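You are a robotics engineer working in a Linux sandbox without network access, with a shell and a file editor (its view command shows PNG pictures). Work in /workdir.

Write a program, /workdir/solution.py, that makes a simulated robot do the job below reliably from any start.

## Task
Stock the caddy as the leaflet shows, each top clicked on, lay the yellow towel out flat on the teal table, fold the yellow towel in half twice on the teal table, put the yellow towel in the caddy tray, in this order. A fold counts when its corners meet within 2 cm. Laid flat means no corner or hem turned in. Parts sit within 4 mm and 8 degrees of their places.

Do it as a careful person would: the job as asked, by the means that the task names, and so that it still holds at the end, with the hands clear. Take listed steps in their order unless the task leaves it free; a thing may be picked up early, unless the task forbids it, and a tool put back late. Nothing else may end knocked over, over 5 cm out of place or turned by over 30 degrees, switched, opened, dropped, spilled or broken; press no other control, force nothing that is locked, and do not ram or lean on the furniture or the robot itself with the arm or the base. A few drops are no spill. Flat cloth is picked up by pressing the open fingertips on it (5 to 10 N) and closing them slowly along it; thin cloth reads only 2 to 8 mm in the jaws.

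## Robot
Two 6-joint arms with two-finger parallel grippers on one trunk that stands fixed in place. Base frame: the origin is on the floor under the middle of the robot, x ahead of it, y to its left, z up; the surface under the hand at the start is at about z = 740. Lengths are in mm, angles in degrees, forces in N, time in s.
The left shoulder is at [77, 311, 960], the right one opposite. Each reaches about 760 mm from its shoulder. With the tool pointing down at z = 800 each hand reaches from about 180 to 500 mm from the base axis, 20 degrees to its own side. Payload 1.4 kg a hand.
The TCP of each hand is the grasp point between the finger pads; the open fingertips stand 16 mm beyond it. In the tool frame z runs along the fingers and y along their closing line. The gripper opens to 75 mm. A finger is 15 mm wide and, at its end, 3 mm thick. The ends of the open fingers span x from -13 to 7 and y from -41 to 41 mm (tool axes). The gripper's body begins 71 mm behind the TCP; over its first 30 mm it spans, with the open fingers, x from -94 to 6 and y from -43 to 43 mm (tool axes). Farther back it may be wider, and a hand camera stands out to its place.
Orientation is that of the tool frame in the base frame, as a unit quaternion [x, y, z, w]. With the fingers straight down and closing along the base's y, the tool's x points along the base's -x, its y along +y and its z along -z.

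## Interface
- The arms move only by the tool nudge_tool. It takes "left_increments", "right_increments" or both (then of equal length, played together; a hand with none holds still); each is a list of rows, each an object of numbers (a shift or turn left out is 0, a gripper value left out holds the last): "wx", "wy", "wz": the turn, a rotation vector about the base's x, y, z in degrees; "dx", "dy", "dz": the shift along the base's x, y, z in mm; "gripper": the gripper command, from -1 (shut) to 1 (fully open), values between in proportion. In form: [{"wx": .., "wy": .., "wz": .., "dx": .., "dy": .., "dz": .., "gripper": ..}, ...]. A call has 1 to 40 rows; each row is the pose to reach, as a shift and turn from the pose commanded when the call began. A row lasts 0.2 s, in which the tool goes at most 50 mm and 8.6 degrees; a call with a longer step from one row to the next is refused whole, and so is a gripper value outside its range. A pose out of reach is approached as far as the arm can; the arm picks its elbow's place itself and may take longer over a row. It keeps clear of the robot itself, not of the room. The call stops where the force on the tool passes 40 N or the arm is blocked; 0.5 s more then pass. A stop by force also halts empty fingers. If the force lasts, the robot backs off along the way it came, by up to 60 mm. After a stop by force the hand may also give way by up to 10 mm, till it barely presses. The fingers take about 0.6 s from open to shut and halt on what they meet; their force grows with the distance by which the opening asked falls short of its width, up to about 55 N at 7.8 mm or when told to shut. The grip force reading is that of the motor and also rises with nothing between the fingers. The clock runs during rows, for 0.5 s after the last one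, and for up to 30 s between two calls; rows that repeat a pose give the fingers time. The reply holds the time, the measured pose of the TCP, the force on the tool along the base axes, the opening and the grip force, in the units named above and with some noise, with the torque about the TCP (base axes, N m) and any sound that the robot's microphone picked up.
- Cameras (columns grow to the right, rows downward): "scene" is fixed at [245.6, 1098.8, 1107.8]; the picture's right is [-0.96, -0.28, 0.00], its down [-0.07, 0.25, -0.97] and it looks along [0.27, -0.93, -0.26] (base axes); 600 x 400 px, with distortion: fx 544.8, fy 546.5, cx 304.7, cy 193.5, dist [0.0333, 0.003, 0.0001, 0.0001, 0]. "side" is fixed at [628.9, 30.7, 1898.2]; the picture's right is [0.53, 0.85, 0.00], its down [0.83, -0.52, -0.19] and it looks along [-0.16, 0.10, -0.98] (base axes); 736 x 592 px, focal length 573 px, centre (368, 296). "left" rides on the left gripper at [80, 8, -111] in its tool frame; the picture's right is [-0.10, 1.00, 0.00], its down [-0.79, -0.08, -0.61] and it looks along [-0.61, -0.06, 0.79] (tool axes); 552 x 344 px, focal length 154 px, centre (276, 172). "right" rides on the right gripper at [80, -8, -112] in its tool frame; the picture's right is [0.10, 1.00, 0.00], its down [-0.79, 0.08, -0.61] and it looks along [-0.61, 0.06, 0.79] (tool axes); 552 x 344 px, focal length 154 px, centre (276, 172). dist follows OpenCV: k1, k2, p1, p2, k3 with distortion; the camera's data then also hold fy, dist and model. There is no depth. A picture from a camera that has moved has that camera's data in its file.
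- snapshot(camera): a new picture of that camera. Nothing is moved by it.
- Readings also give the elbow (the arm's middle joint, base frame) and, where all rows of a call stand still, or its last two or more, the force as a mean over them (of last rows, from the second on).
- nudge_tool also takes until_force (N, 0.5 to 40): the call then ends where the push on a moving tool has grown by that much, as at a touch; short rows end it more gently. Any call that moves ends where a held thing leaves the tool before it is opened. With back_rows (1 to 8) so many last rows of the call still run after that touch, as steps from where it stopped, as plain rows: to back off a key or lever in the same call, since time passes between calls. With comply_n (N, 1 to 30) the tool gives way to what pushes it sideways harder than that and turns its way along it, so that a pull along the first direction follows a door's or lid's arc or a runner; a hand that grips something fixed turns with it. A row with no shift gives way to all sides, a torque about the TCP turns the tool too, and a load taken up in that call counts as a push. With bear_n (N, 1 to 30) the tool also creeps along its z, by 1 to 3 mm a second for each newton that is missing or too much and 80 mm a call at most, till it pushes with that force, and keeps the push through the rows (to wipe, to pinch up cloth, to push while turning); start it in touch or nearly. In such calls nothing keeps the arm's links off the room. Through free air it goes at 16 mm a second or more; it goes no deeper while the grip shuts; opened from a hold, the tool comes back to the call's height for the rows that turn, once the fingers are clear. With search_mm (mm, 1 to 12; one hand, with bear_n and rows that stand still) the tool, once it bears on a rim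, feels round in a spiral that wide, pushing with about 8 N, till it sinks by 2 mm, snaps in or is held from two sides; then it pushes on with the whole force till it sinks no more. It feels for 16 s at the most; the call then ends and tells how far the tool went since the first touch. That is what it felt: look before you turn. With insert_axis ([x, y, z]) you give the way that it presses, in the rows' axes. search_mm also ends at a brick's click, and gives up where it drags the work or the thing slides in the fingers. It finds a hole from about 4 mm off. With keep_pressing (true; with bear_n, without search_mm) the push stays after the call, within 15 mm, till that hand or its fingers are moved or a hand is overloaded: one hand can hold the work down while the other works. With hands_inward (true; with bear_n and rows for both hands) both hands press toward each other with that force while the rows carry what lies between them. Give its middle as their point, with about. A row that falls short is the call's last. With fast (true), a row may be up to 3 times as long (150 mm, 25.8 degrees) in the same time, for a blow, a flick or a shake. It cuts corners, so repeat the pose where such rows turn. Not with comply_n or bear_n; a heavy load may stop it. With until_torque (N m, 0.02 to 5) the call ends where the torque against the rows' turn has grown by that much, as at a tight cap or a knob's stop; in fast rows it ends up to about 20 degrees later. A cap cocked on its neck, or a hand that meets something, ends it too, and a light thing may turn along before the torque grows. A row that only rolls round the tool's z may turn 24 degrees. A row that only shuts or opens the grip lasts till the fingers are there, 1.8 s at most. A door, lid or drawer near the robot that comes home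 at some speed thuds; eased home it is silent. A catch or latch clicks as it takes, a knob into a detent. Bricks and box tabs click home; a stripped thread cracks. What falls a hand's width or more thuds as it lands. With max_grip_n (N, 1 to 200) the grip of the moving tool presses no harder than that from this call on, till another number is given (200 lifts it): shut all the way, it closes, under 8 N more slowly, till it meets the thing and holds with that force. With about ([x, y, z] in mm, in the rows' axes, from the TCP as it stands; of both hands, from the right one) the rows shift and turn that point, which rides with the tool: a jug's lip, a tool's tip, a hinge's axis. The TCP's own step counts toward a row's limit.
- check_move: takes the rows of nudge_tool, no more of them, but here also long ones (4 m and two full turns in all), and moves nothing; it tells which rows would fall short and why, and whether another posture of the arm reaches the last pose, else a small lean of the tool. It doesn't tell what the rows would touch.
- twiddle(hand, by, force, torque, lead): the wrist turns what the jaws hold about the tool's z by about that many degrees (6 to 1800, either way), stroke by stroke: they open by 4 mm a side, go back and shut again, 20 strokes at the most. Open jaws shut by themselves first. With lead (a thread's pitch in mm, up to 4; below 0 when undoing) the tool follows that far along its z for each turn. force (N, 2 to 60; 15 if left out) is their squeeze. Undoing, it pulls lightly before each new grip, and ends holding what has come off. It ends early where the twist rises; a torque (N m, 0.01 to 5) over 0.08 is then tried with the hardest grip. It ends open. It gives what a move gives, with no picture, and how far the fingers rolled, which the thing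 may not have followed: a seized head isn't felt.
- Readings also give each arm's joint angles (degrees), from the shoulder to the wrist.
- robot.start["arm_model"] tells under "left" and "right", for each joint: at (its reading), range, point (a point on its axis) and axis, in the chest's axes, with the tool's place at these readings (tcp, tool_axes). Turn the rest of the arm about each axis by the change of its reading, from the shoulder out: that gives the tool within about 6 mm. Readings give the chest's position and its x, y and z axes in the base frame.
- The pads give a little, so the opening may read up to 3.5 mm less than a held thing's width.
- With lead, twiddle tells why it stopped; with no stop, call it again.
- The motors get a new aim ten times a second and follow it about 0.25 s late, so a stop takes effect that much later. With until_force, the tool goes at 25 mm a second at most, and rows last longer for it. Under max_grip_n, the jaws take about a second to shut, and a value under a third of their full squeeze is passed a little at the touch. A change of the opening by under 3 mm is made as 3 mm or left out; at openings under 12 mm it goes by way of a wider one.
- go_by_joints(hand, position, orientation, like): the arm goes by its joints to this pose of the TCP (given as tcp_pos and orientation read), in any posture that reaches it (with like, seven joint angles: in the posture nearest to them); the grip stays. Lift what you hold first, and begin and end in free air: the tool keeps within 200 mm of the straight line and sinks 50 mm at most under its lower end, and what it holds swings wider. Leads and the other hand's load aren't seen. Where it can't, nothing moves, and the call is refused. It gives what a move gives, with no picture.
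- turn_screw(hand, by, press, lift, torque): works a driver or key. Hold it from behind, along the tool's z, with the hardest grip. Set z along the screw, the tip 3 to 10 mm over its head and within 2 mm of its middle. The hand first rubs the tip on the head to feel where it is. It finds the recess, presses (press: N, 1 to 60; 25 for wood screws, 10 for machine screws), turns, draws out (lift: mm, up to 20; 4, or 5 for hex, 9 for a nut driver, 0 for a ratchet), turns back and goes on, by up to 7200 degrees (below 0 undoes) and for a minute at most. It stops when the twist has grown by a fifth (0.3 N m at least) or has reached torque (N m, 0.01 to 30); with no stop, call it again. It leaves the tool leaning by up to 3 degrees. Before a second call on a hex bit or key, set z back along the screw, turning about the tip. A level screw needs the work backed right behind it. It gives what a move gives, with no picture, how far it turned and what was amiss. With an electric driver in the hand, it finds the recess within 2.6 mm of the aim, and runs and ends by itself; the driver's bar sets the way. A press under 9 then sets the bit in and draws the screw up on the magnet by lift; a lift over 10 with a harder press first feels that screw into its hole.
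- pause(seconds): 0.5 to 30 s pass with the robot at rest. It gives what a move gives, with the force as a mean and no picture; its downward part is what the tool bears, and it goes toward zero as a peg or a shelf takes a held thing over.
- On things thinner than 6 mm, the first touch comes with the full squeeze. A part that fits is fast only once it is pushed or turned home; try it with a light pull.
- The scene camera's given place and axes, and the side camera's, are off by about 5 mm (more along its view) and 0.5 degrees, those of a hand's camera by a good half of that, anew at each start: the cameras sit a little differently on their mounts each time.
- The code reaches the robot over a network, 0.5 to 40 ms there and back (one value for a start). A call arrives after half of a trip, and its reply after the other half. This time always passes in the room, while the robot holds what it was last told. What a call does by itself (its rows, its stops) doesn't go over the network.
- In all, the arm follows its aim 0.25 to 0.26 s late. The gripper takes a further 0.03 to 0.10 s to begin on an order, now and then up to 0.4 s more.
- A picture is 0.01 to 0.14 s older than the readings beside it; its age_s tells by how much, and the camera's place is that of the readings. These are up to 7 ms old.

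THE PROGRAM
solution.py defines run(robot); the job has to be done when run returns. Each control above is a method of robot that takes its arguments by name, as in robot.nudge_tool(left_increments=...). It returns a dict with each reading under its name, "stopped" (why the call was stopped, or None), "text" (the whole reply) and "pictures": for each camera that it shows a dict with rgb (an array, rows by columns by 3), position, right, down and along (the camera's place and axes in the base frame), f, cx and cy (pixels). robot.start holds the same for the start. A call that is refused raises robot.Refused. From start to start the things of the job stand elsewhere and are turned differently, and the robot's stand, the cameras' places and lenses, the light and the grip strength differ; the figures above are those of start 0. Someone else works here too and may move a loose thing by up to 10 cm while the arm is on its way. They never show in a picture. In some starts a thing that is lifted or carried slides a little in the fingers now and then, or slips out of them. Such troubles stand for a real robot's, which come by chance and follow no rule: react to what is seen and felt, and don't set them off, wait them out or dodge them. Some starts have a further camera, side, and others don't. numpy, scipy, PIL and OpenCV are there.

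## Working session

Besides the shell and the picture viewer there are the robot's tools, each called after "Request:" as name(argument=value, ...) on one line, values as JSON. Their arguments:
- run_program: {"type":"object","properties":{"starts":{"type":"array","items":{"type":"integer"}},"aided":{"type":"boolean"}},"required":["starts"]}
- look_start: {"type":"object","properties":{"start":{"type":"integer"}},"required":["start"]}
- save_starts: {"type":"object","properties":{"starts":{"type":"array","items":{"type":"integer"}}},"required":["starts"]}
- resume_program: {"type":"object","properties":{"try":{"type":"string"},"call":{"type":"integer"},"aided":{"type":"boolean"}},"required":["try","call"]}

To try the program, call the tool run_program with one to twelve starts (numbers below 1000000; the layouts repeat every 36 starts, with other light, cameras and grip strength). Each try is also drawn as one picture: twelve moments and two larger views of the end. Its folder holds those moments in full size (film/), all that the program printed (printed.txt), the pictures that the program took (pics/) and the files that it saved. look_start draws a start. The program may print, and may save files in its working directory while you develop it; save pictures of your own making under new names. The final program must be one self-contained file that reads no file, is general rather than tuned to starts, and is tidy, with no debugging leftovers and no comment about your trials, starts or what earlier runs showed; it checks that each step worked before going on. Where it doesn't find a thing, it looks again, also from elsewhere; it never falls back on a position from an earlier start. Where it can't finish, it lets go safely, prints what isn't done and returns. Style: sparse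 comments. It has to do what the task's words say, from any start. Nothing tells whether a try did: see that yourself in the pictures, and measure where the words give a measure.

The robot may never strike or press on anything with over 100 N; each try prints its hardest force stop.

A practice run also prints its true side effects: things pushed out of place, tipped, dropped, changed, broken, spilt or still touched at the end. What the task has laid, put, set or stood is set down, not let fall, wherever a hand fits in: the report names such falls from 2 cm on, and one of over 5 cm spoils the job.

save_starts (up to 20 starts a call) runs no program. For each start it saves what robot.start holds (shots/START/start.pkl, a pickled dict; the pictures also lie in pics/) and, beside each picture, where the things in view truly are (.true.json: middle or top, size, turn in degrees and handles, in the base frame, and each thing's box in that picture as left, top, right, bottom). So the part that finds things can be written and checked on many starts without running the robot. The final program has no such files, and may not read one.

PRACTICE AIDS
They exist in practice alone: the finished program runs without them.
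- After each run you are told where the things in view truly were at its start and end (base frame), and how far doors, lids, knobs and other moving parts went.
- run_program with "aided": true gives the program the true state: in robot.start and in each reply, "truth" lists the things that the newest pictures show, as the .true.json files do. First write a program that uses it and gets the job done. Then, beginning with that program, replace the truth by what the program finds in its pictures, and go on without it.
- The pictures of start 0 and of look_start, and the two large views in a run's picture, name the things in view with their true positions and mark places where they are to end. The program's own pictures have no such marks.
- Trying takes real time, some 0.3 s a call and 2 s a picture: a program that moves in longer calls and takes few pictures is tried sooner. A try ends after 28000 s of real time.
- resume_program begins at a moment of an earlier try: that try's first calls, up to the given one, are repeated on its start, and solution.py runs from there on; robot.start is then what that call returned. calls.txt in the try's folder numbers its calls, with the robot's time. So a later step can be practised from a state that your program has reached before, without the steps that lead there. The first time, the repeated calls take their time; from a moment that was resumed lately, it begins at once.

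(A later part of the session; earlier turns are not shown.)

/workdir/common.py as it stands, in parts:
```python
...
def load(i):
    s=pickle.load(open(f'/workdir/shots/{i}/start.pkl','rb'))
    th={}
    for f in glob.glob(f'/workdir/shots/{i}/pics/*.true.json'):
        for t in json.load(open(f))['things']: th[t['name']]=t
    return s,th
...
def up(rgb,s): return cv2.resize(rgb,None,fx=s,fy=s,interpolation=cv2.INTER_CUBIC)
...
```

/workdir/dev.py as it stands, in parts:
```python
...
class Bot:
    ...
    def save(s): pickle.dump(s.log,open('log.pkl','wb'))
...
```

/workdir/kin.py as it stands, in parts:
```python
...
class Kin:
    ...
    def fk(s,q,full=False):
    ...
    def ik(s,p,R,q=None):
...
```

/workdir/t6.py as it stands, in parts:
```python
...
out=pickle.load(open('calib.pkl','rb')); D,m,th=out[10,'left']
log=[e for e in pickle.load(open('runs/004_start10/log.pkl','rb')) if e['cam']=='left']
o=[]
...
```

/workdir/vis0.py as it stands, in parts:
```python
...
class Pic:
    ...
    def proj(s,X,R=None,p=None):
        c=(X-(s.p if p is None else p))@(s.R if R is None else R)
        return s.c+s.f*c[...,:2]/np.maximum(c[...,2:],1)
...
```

```bash
cd /workdir; cat > t8.py <<'E'
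from common import *
from kin import *
np.set_printoptions(precision=2,suppress=True,linewidth=200)
for st in (1,3):
    s,th=load(st); K=Kin(s['arm_model']['left'],np.array([0,0,960.]))
    rec=pickle.load(open(f'runs/006_start{st}/rec.pkl','rb'))
    for r in rec:
        if r['tag']=='free' or (st==3 and r['tag']!='step'): continue
        qc,_=K.ik(r['cp'],r['cR'],r['q']); qm,_=K.ik(r['p'],r['R'],r['q'])
        p,R,P,A=K.fk(qm,True); tau=np.cross(A,p-P)@r['f']/1000+A@r['t']
        print(r['tag'],np.degrees(qc-qm),'dp',r['p']-r['cp'],'z %.1f'%r['p'][2],'f',r['f'],'tau',tau)
E
python3 t8.py
```

```text
step [-0.12  0.2  -0.32  0.18  0.02 -0.17] dp [-0.99 -0.46 -0.54] z 900.2 f [-1.5  0.4 -1.7] tau [ 0.02  0.44  0.84  0.31 -0.05 -0.02]
step [-0.15  0.18 -0.13  0.12  0.08 -0.19] dp [-0.26 -0.98  0.18] z 901.0 f [-0.8  0.7  0.8] tau [-0.14 -0.14  0.12  0.23  0.07 -0.  ]
step [-0.04  0.41 -0.42  0.32  0.16  0.04] dp [-0.73 -0.41 -0.11] z 900.8 f [-1.6  1.1 -0.8] tau [-0.17  0.28  0.76  0.42  0.02 -0.01]
step [-0.24  0.11 -0.14  0.05 -0.14 -0.28] dp [-0.66 -0.68 -0.12] z 900.7 f [-1.6  0.2  0.6] tau [ 0.07 -0.03  0.4   0.41 -0.02 -0.02]
step [-0.15 -0.14  0.1  -0.04 -0.07 -0.08] dp [ 0.11 -0.56 -0.14] z 900.6 f [-0.2 -0.7 -0.2] tau [ 0.19  0.09  0.09  0.05 -0.06  0.01]
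step [-0.27 -0.45  0.41 -0.44 -0.33 -0.33] dp [-0.11 -0.43 -0.06] z 900.6 f [-0.5 -0.2  0. ] tau [ 0.05  0.02  0.13  0.1  -0.04  0.04]
step [-0.07 -0.22  0.1   0.01 -0.22 -0.14] dp [ 0.46  0.1  -0.48] z 900.1 f [ 0.6 -0.6 -0.1] tau [ 0.1  -0.02 -0.21 -0.18 -0.02  0.02]
step [-0.17 -0.55  0.41 -0.23 -0.28 -0.47] dp [ 0.73 -0.46 -0.5 ] z 900.0 f [ 1.6 -0.7  0.2] tau [ 0.03 -0.16 -0.61 -0.43 -0.04  0.06]
step [-0.13 -0.21  0.05  0.03 -0.27 -0.22] dp [ 0.2  -0.03 -0.63] z 899.8 f [-1.7 -0.6  0.5] tau [ 0.19 -0.02  0.37  0.37 -0.15  0.09]
step [-0.31 -0.14  0.09 -0.11 -0.56 -0.24] dp [-0.1   0.11 -0.2 ] z 899.8 f [ 2.6 -1.4  0.6] tau [ 0.11 -0.29 -1.05 -0.68 -0.04  0.11]
step [-0.44 -0.44  0.36 -0.36 -0.6  -0.39] dp [-0.04 -0.45 -0.24] z 899.7 f [ 1.4 -1.   0. ] tau [ 0.18 -0.1  -0.52 -0.4  -0.1   0.01]
step [-0.12 -0.11  0.03 -0.06 -0.3  -0.07] dp [-0.1   0.31 -0.3 ] z 899.7 f [ 1.1 -0.2  0.3] tau [-0.03 -0.13 -0.43 -0.27  0.04  0.01]
step [ 0.06  0.14 -0.24  0.16 -0.    0.11] dp [-0.47  0.46 -0.47] z 899.6 f [1.1 0.9 1.1] tau [-0.26 -0.29 -0.53 -0.2   0.2  -0.07]
step [-0.09  0.25 -0.41  0.32 -0.2   0.1 ] dp [-0.63  0.42 -0.74] z 899.4 f [-0.9  0.3 -0.1] tau [-0.01  0.08  0.33  0.23  0.01 -0.02]
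step [ 0.09  0.59 -0.75  0.5   0.09  0.28] dp [-1.4   0.68 -0.81] z 899.4 f [-0.2  0.6 -0.5] tau [-0.1   0.14  0.23  0.08  0.06 -0.05]
step [ 0.05 -0.   -0.19 -0.02  0.09 -0.09] dp [-1.17  0.14 -0.78] z 899.5 f [-1.1 -0.5 -0.8] tau [ 0.19  0.22  0.48  0.21 -0.14  0.02]
above [-0.18  0.43 -0.02 -0.06 -0.09 -0.07] dp [ 1.  -0.4  1.6] z 786.6 f [0.11 0.28 1.31] tau [-0.03 -0.32 -0.25  0.01  0.05 -0.04]
press [-0.09  0.37 -0.04  0.02 -0.09 -0.09] dp [1.  0.  1.3] z 776.3 f [ 0.39 -0.29  1.16] tau [ 0.08 -0.28 -0.26 -0.   -0.06  0.02]
press [-0.05  0.39 -0.   -0.04 -0.08 -0.05] dp [1.1 0.2 1.5] z 769.5 f [-0.06 -0.32  1.57] tau [ 0.1  -0.3  -0.12  0.11 -0.03 -0.02]
press [-0.02  0.6   0.03 -0.39 -0.09 -0.02] dp [0.6 0.3 2.6] z 763.6 f [-0.64 -0.1   3.17] tau [-0.01 -0.59 -0.11  0.25  0.07  0.01]
press [-0.02  1.82  0.3  -1.89 -0.09 -0.03] dp [0.8 0.3 8.8] z 762.8 f [-1.93 -0.67  9.93] tau [ 0.09 -1.82 -0.3   0.83 -0.03  0.  ]
press [-0.11  3.05  0.62 -3.54 -0.1  -0.  ] dp [ 0.9  0.  15.2] z 762.2 f [-3.91 -0.51 16.87] tau [-0.01 -2.95 -0.24  1.57  0.08 -0.04]
press [-0.16  4.02  1.26 -5.62 -0.14  0.07] dp [ 1.   0.  21.6] z 761.6 f [-3.51 -0.42 23.91] tau [ 0.01 -4.54 -1.14  1.82  0.08 -0.06]
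press [ 0.02  5.27  2.25 -8.78 -0.11  0.13] dp [ 0.6  0.6 30.5] z 760.5 f [-2.29 -0.66 32.1 ] tau [ 0.06 -6.55 -2.45  2.    0.05  0.01]
press [0. 0. 0. 0. 0. 0.] dp [0. 0. 0.] z 763.2 f [-2.29 -0.66 32.1 ] tau [ 0.08 -6.31 -2.2   2.31 -0.03 -0.01]
press [-0.18  4.6   2.13 -9.82 -0.26  0.04] dp [-6.8 -1.1 28.8] z 758.8 f [ 0.54  0.2  35.5 ] tau [-0.03 -7.56 -3.69  1.77  0.1   0.  ]
press [-0.25  3.21  1.94 -7.32 -0.3  -0.03] dp [-3.6 -0.8 21.3] z 761.3 f [ 2.24  0.4  27.53] tau [-0.01 -6.2  -3.73  0.95  0.02  0.  ]
press [-0.28  1.17  0.78 -3.29 -0.34 -0.06] dp [-3.6 -0.8  8.4] z 762.4 f [ 2.94  0.48 13.34] tau [-0.   -3.33 -2.64  0.01  0.04  0.01]
press [-0.17 -0.87 -0.31  0.63 -0.28 -0.06] dp [-2.7 -0.4 -4.3] z 763.7 f [ 3.47  0.27 -0.54] tau [ 0.09 -0.49 -1.39 -0.78 -0.01  0.  ]
press [-0.17 -0.78 -0.89  2.49 -0.28 -0.06] dp [ 1.4  0.3 -6.7] z 778.3 f [ 0.64 -0.01 -2.05] tau [ 0.03  0.29 -0.05 -0.27  0.    0.01]
above [ 0.3  -0.51 -0.62  2.44  0.47  0.  ] dp [ 4.   0.3 -2.9] z 782.1 f [0.89 0.36 1.27] tau [-0.11 -0.5  -0.63 -0.25  0.01  0.01]
press [ 0.32 -0.79 -0.45  2.44  0.48  0.02] dp [ 4.2  0.4 -3.6] z 771.4 f [-0.26  0.09  1.95] tau [-0.02 -0.49 -0.27 -0.02 -0.02 -0.  ]
press [ 0.3  -0.23 -0.26  1.58  0.47 -0.  ] dp [ 3.8  0.3 -0.8] z 767.2 f [-1.1   0.27  4.88] tau [-0.09 -1.11 -0.42  0.1  -0.    0.01]
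press [ 0.23  1.1   0.07 -0.08  0.33 -0.05] dp [3.9 0.3 5.6] z 766.6 f [-3.99  0.06 13.56] tau [-0.03 -2.89 -0.7   0.53 -0.04  0.01]
press [ 0.18  2.49  0.25 -1.64  0.22  0.04] dp [ 3.7  0.4 11.8] z 765.8 f [-8.67  0.34 22.2 ] tau [-0.15 -4.47 -0.35  1.22  0.07 -0.02]
press [ 0.07  3.85  0.46 -3.22  0.07 -0.04] dp [ 3.8  0.2 18. ] z 765.0 f [-9.98  0.14 29.66] tau [-0.07 -6.23 -1.11  1.29  0.03 -0.03]
press [0. 0. 0. 0. 0. 0.] dp [0. 0. 0.] z 766.7 f [-14.06  -1.93  37.09] tau [ 0.5  -7.53 -0.76  2.06 -0.26  0.08]
press [0. 0. 0. 0. 0. 0.] dp [0. 0. 0.] z 766.9 f [-14.06  -1.93  37.09] tau [ 0.51 -7.37 -0.6   2.31 -0.26  0.06]
press [0. 0. 0. 0. 0. 0.] dp [0. 0. 0.] z 767.5 f [-14.06  -1.93  37.09] tau [ 0.48 -7.23 -0.5   2.43 -0.25  0.07]
press [0. 0. 0. 0. 0. 0.] dp [0. 0. 0.] z 767.3 f [-14.06  -1.93  37.09] tau [ 0.49 -7.46 -0.72  2.16 -0.2   0.06]
press [-0.15  4.48  1.33 -6.35 -0.45 -0.05] dp [ 0.1  0.5 21.6] z 761.6 f [-11.66  -0.79  34.49] tau [ 0.16 -7.08 -0.98  1.75  0.02 -0.  ]
press [ 0.13  2.16  1.06 -3.19 -0.01  0.16] dp [ 2.4  0.9 11.8] z 765.8 f [-4.05 -1.23 20.24] tau [ 0.33 -4.56 -1.73  0.52 -0.04  0.02]
press [ 0.11 -0.51  0.39  0.27 -0.02  0.14] dp [ 2.4  0.8 -1. ] z 767.0 f [ 1.35 -0.46  3.52] tau [ 0.11 -1.09 -1.12 -0.31 -0.01  0.04]
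press [ 0.2  -1.04 -0.44  2.33  0.13  0.2 ] dp [ 3.2  0.9 -5. ] z 780.0 f [ 0.78 -0.36 -1.65] tau [ 0.05  0.34  0.02 -0.1  -0.02  0.07]
until [0. 0. 0. 0. 0. 0.] dp [0. 0. 0.] z 767.7 f [ 0.78 -0.36 -1.65] tau [ 0.12  0.35  0.01 -0.08 -0.04 -0.  ]
after [-0.12 -0.17 -0.5   0.2  -0.03  0.01] dp [-3.  -0.6 -2.8] z 824.9 f [-0.56  0.48 -2.18] tau [-0.16  0.67  0.73  0.21  0.07 -0.01]
step [ 0.06 -0.18 -0.19  0.35 -0.01 -0.07] dp [ 0.24  0.23 -1.52] z 899.7 f [-2.4 -0.2 -0.1] tau [ 0.07  0.14  0.77  0.56 -0.09  0.03]
step [ 0.18 -0.27  0.05  0.29  0.05  0.3 ] dp [ 1.26  0.76 -0.95] z 900.4 f [-1.3  0.  -1.2] tau [ 0.04  0.32  0.67  0.27 -0.06 -0.01]
step [ 0.4   0.12 -0.35  0.47  0.34  0.51] dp [ 0.19  1.09 -1.09] z 900.4 f [0.3 0.7 0.1] tau [-0.15 -0.07 -0.13 -0.09  0.1  -0.05]
step [ 0.11 -0.23 -0.03  0.2   0.04  0.21] dp [ 0.46  0.46 -1.05] z 900.3 f [1.  0.6 0. ] tau [-0.14 -0.04 -0.29 -0.21  0.06 -0.05]
step [ 0.01 -0.37  0.08  0.04  0.1  -0.01] dp [ 0.24 -0.27 -1.12] z 900.1 f [ 1.1 -0.4  0. ] tau [ 0.1  -0.06 -0.35 -0.26 -0.03 -0.01]
step [-0.17  0.09 -0.02 -0.04 -0.18 -0.18] dp [-0.19 -0.3   0.31] z 901.4 f [1.2 0.  1.2] tau [-0.04 -0.32 -0.65 -0.27  0.04  0.02]
step [-0.25 -0.16  0.2  -0.19 -0.12 -0.4 ] dp [ 0.08 -1.02  0.24] z 901.2 f [ 1.8  0.  -0.2] tau [-0.01 -0.02 -0.49 -0.4   0.04 -0.03]
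step [-0.34 -0.36  0.23 -0.2  -0.16 -0.5 ] dp [-0.05 -1.35 -0.43] z 900.4 f [ 5.2 -2.3  0.4] tau [ 0.46 -0.44 -1.86 -1.34 -0.28  0.1 ]
step [-0.39 -0.13 -0.06  0.13 -0.54 -0.65] dp [ 0.02 -0.57 -0.7 ] z 900.0 f [ 0.3 -0.2 -0.1] tau [ 0.02  0.01 -0.07 -0.07 -0.03  0.04]
step [-0.56 -0.26  0.05  0.27 -0.61 -0.48] dp [ 1.1  -0.99 -0.78] z 899.2 f [ 2.6 -0.7  0.4] tau [ 0.16 -0.21 -0.91 -0.6  -0.08 -0.  ]
step [-0.19 -0.26  0.06  0.15 -0.23 -0.29] dp [ 0.65 -0.4  -0.77] z 899.1 f [ 1.2 -0.9  0.1] tau [ 0.2  -0.12 -0.44 -0.32 -0.11  0.03]
step [ 0.01 -0.07 -0.14  0.35  0.05 -0.09] dp [ 0.6  -0.19 -0.88] z 899.1 f [ 1.7 -0.1 -0.5] tau [ 0.01 -0.   -0.44 -0.43 -0.04  0.01]
step [-0.15  0.04 -0.13  0.2  -0.08 -0.1 ] dp [ 0.14 -0.47 -0.4 ] z 899.7 f [-2.   0.8 -0.4] tau [-0.16  0.19  0.73  0.47  0.12 -0.04]
step [-0.01 -0.19  0.17 -0.14  0.17  0.16] dp [ 0.18 -0.45 -0.01] z 900.2 f [-0.4  0.9  0.4] tau [-0.17 -0.08  0.03  0.09  0.14 -0.08]
step [ 0.29  0.08 -0.1   0.16  0.47  0.46] dp [ 0.22  0.16 -0.13] z 900.2 f [-1.9  0.7 -1. ] tau [-0.15  0.3   0.83  0.43  0.05 -0.02]
step [0.13 0.02 0.03 0.09 0.09 0.02] dp [0.55 0.28 0.15] z 900.6 f [-5.   2.8 -2.9] tau [-0.55  0.9   2.29  1.19  0.37 -0.17]
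```

```bash
cd /workdir; cat > t9.py <<'E'
from vis0 import *
rows=[]
for st in (1,3):
    s,th=load(st); log=pickle.load(open(f'runs/006_start{st}/log.pkl','rb'))
    for e in log:
        if e['tag'] in th:
            pic=Pic(e['pic']); a=pic.proj(np.array(th[e['tag']]['centre']))
            x,y=np.clip(a,40,[512,304]).astype(int)
            rows.append(up(e['pic']['rgb'][y-40:y+40,x-40:x+40],3.5))
while len(rows)%6: rows.append(rows[0]*0)
A=np.vstack([np.hstack(rows[i:i+6]) for i in range(0,len(rows),6)])
s,th=load(13); p=s['pictures']['scene']
sc=[]
for i in (5,25,7):
  s,th=load(i); p=s['pictures']['scene']
  for n in ('polish bottle','polish cap','wax applicator','applicator grip','wax tin','wax tin lid'):
    x,y=proj(p,th[n]['centre'])[0].astype(int); h=35 if 'bottle' in n else 20
    sc.append(cv2.resize(p['rgb'][y-h:y+h,x-h:x+h],(280,280),interpolation=cv2.INTER_CUBIC))
save('v/a.png',np.vstack([A[:560],np.hstack(sc[6:12]),np.hstack(sc[12:18])]))
E
python3 t9.py
```

```text
(no output)
```

View /workdir/v/a.png

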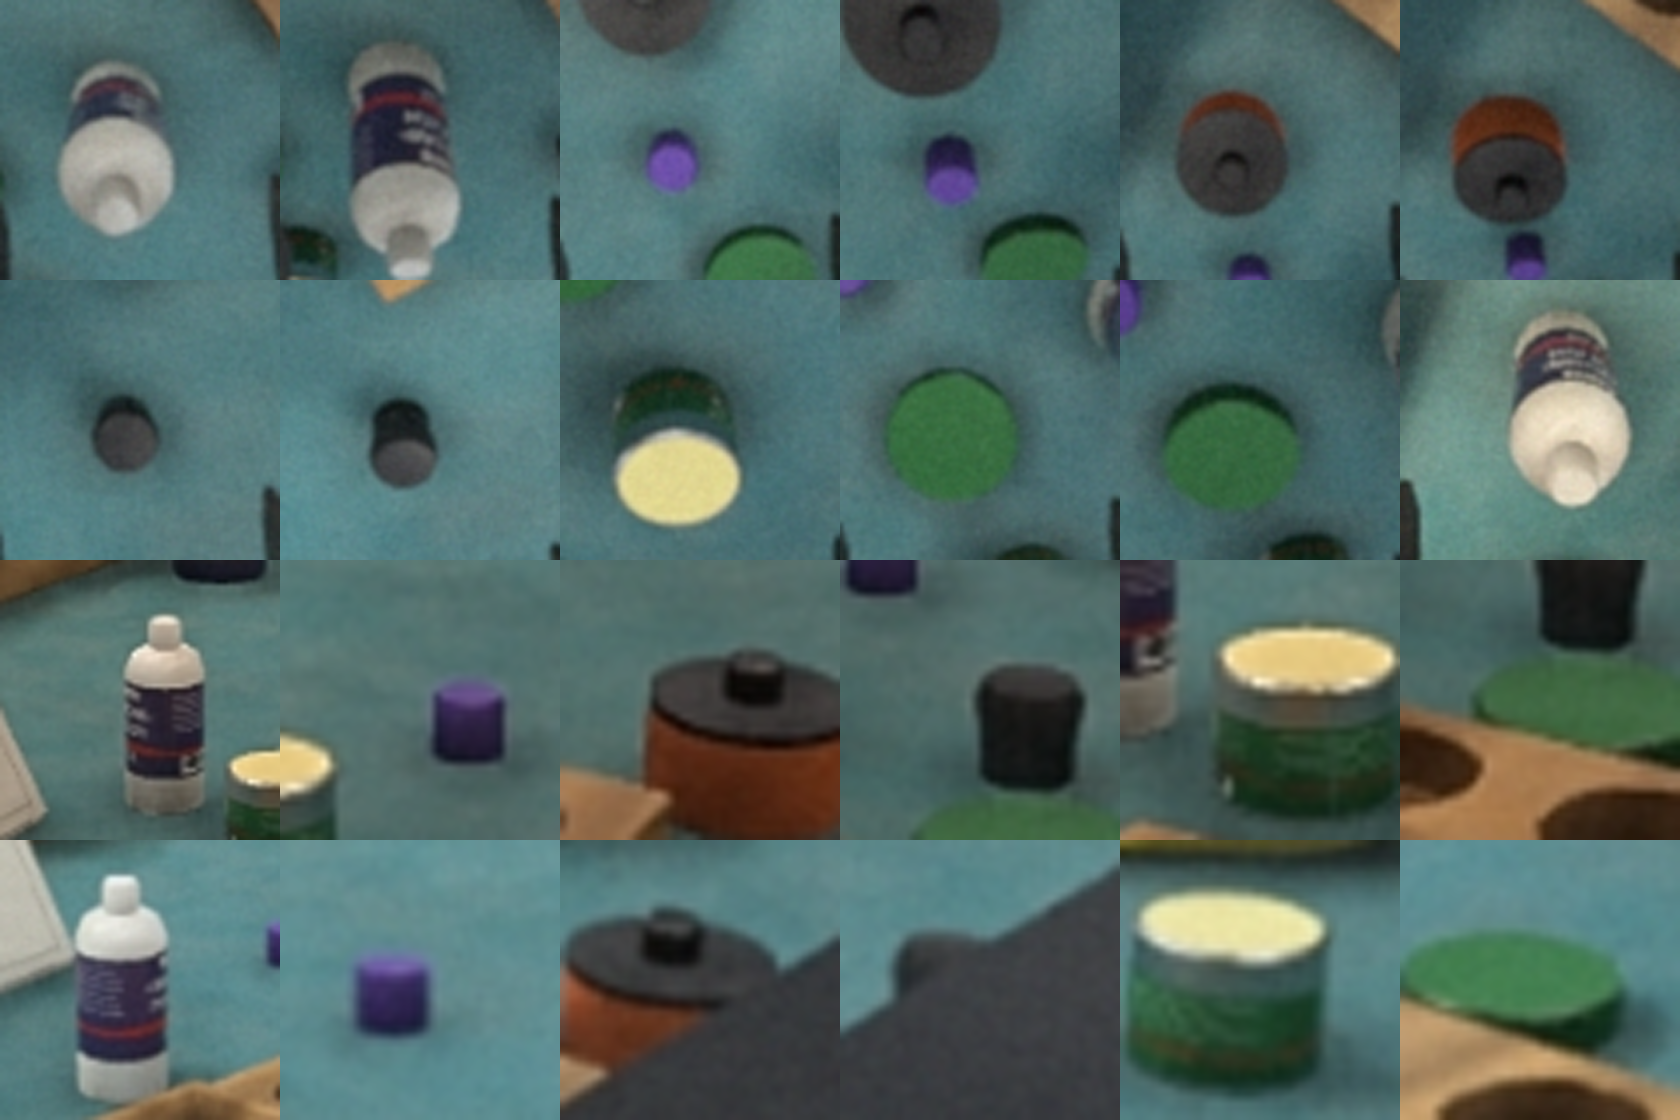

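```bash
cd /workdir; cat > t10.py <<'E'
from vis0 import *
ims=[]
for cam in('left','right'):
    log=pickle.load(open('runs/004_start10/log.pkl','rb'))
    S=np.array([e['pic']['rgb'] for e in log if e['cam']==cam]).astype(np.float32)
    m=S.mean(0)[130:300,140:420]
    im=up((255*(m/200).clip(0,1)**0.6).astype(np.uint8),5)
    for x in range(140,420,10): cv2.line(im,((x-140)*5,0),((x-140)*5,8),(255,0,0)); cv2.putText(im,str(x),((x-140)*5-10,20),0,0.35,(255,0,0))
    for y in range(130,300,10): cv2.line(im,(0,(y-130)*5),(8,(y-130)*5),(255,0,0)); cv2.putText(im,str(y),(10,(y-130)*5+4),0,0.35,(255,0,0))
    ims.append(im)
save('v/a.png',ims[0])
E
python3 t10.py
```

```text
(no output)
```

View /workdir/v/a.png

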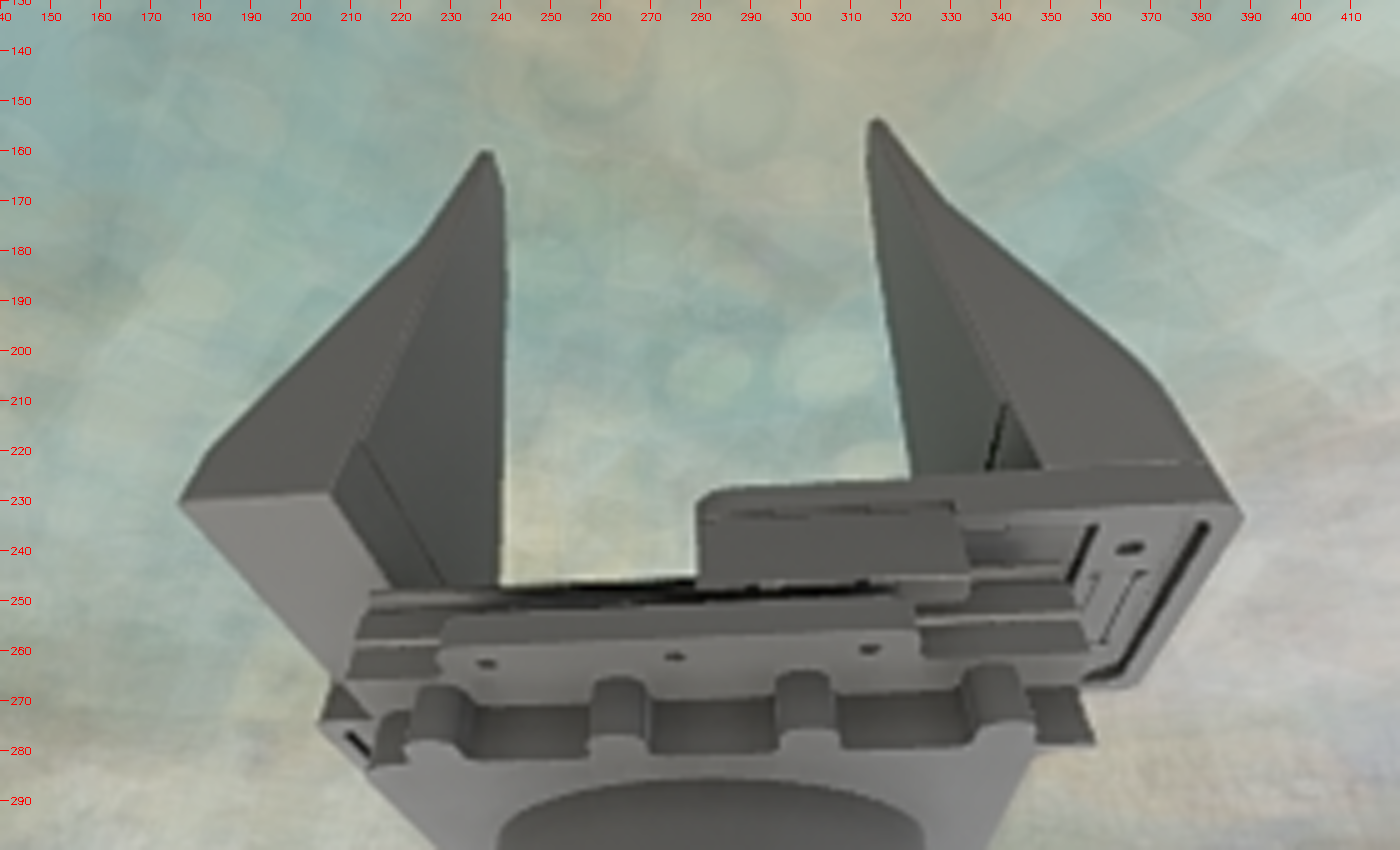

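```bash
cd /workdir; ls -la . src v runs | head -120; cat common.py kin.py
```

```text
.:
total 1160
drwxr-xr-x  9 agent agent    4096 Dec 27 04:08 .
drwxr-xr-x 22 root  root     4096 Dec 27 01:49 ..
drwxr-xr-x  2 agent agent    4096 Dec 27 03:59 __pycache__
-rw-r--r--  1 agent agent 1049199 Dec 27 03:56 calib.pkl
-rw-r--r--  1 agent agent    1841 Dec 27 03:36 common.py
-rw-r--r--  1 agent agent    3247 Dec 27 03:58 dev.py
-rw-r--r--  1 agent agent    1713 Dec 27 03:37 kin.py
-rw-r--r--  1 agent agent   27797 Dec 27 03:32 layout.txt
drwxr-xr-x  2 agent agent    4096 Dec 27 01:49 pics
drwxr-xr-x 10 agent agent    4096 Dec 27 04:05 runs
-rw-r--r--  1 agent agent     857 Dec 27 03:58 sheet.py
drwxr-xr-x 38 agent agent    4096 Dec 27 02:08 shots
-rw-r--r--  1 agent agent    1881 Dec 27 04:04 solution.py
drwxr-xr-x  2 agent agent    4096 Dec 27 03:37 src
drwxr-xr-x  3 agent agent    4096 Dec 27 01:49 start0
-rw-r--r--  1 agent agent     875 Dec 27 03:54 t1.py
-rw-r--r--  1 agent agent     613 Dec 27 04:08 t10.py
-rw-r--r--  1 agent agent    1184 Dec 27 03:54 t2.py
-rw-r--r--  1 agent agent     744 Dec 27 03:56 t3.py
-rw-r--r--  1 agent agent    1798 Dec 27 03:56 t4.py
-rw-r--r--  1 agent agent    2522 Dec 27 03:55 t5.py
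-rw-r--r--  1 agent agent     780 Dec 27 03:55 t6.py
-rw-r--r--  1 agent agent     650 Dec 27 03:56 t7.py
-rw-r--r--  1 agent agent     586 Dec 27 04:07 t8.py
-rw-r--r--  1 agent agent     931 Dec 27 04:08 t9.py
drwxr-xr-x  2 agent agent    4096 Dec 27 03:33 v
-rw-r--r--  1 agent agent    4958 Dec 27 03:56 vis0.py

runs:
total 40
drwxr-xr-x 10 agent agent 4096 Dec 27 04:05 .
drwxr-xr-x  9 agent agent 4096 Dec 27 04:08 ..
drwxr-xr-x  4 agent agent 4096 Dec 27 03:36 003_start0
drwxr-xr-x  4 agent agent 4096 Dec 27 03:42 004_start10
drwxr-xr-x  4 agent agent 4096 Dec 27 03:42 004_start6
drwxr-xr-x  4 agent agent 4096 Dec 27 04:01 005_start18
drwxr-xr-x  4 agent agent 4096 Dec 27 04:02 005_start20
drwxr-xr-x  4 agent agent 4096 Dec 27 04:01 005_start35
drwxr-xr-x  4 agent agent 4096 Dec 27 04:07 006_start1
drwxr-xr-x  4 agent agent 4096 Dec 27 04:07 006_start3

src:
total 8
drwxr-xr-x 2 agent agent 4096 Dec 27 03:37 .
drwxr-xr-x 9 agent agent 4096 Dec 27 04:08 ..

v:
total 12124
drwxr-xr-x 2 agent agent    4096 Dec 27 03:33 .
drwxr-xr-x 9 agent agent    4096 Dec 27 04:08 ..
-rw-r--r-- 1 agent agent  603873 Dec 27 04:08 a.png
-rw-r--r-- 1 agent agent 2927070 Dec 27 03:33 all_scene0.png
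-rw-r--r-- 1 agent agent 3027155 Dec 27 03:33 all_scene1.png
-rw-r--r-- 1 agent agent 2881925 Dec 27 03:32 all_side0.png
-rw-r--r-- 1 agent agent 2953935 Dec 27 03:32 all_side1.png
import pickle,json,glob,numpy as np,cv2
def load(i):
    s=pickle.load(open(f'/workdir/shots/{i}/start.pkl','rb'))
    th={}
    for f in glob.glob(f'/workdir/shots/{i}/pics/*.true.json'):
        for t in json.load(open(f))['things']: th[t['name']]=t
    return s,th
from PIL import Image
def loadpic(path):
    d=json.load(open(path+'.json'))
    for k in ('position','right','down','along','dist'):
        if k in d: d[k]=np.array(d[k],float)
    d['rgb']=np.array(Image.open(path+'.png').convert('RGB'))
    return d
def proj(p,X):
    X=np.atleast_2d(np.array(X,float))-p['position']
    z=X@p['along']; x=X@p['right']/z; y=X@p['down']/z
    if 'dist' in p:
        k1,k2,p1,p2,k3=p['dist']; r2=x*x+y*y; g=1+k1*r2+k2*r2*r2+k3*r2**3
        x,y=x*g+2*p1*x*y+p2*(r2+2*x*x), y*g+p1*(r2+2*y*y)+2*p2*x*y
    return np.c_[p['cx']+p['f']*x,p['cy']+p.get('fy',p['f'])*y]
def up(rgb,s): return cv2.resize(rgb,None,fx=s,fy=s,interpolation=cv2.INTER_CUBIC)
def save(path,rgb): Image.fromarray(rgb).save(path)
def poly(im,pts,s,c=(255,0,0),closed=True):
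    cv2.polylines(im,[np.round(np.array(pts)*s*16).astype(np.int32)],closed,c,1,cv2.LINE_AA,4)
def ring(c,r,z,n=48):
    a=np.linspace(0,2*np.pi,n,endpoint=False); return np.c_[c[0]+r*np.cos(a),c[1]+r*np.sin(a),np.full(n,z)]
def drawtruth(p,th,s=3):
    im=up(p['rgb'],s)
    for n,t in th.items():
        if n in('waxing caddy',):
            c=t['centre']
            for z in (740,770): poly(im,proj(p,[[c[0]+a*113,c[1]+b*148,z] for a,b in((1,1),(1,-1),(-1,-1),(-1,1))]),s)
        elif n=='teal table':
            c=t['top']; x=c[0]-338
            poly(im,proj(p,[[x,c[1]+y,740] for y in np.linspace(-695,695,20)]),s,closed=False)
        elif 'foot_top_z' in t and n!='leaflet':
            for z in t['foot_top_z']: poly(im,proj(p,ring(t['centre'],t['size'][0]/2,z)),s)
    return im
import numpy as np
from scipy.spatial.transform import Rotation as Rot
DOWN = np.diag([-1.0, 1.0, -1.0])
def rotv(v):
    v=np.asarray(v,float); t=np.sqrt(v@v)
    if t<1e-12: return np.eye(3)
    x,y,z=v/t; K=np.array([[0,-z,y],[z,0,-x],[-y,x,0]])
    return np.eye(3)+np.sin(t)*K+(1-np.cos(t))*K@K
def logr(R): return Rot.from_matrix(R).as_rotvec()
def tool(yaw=0,tilt=0,lean_dir=None):
    d=np.radians(yaw if lean_dir is None else lean_dir)
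    return rotv(np.radians(tilt)*np.array([np.sin(d),-np.cos(d),0]))@rotv([0,0,np.radians(yaw)])@DOWN
class Kin:
    def __init__(s,m,chest):
        k=[0,1,3,4,5,6]; s.k=k
        s.at=np.radians(np.array(m['at'])[k]); s.lim=np.radians(np.array(m['range'])[k])
        s.pt=np.array(m['point'])[k]+chest; s.ax=np.array(m['axis'])[k]; s.ax/=np.linalg.norm(s.ax,axis=1)[:,None]
        s.p=np.array(m['tcp'])+chest; u,_,v=np.linalg.svd(np.array(m['tool_axes']).T); s.R=u@v
    def fk(s,q,full=False):
        R=np.eye(3); t=np.zeros(3); P=[];A=[]
        for i in range(6):
            P.append(R@s.pt[i]+t); A.append(R@s.ax[i])
            r=rotv(s.ax[i]*(q[i]-s.at[i]))
            t=t+R@(s.pt[i]-r@s.pt[i]); R=R@r
        p=R@s.p+t
        if full: return p,R@s.R,np.array(P),np.array(A)
        return p,R@s.R
    def ik(s,p,R,q=None):
        q=s.at.copy() if q is None else q.copy()
        for it in range(60):
            pp,RR,P,A=s.fk(q,True)
            e=np.r_[p-pp,200*logr(R@RR.T)]
            if np.abs(e).max()<0.05: break
            J=np.r_[np.cross(A,pp-P).T,200*A.T]
            d=np.linalg.solve(J.T@J+25*np.eye(6),J.T@e)
            d*=min(1,0.4/np.abs(d).max())
            q=np.clip(q+d,s.lim[:,0],s.lim[:,1])
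        return q,np.linalg.norm(e)
```

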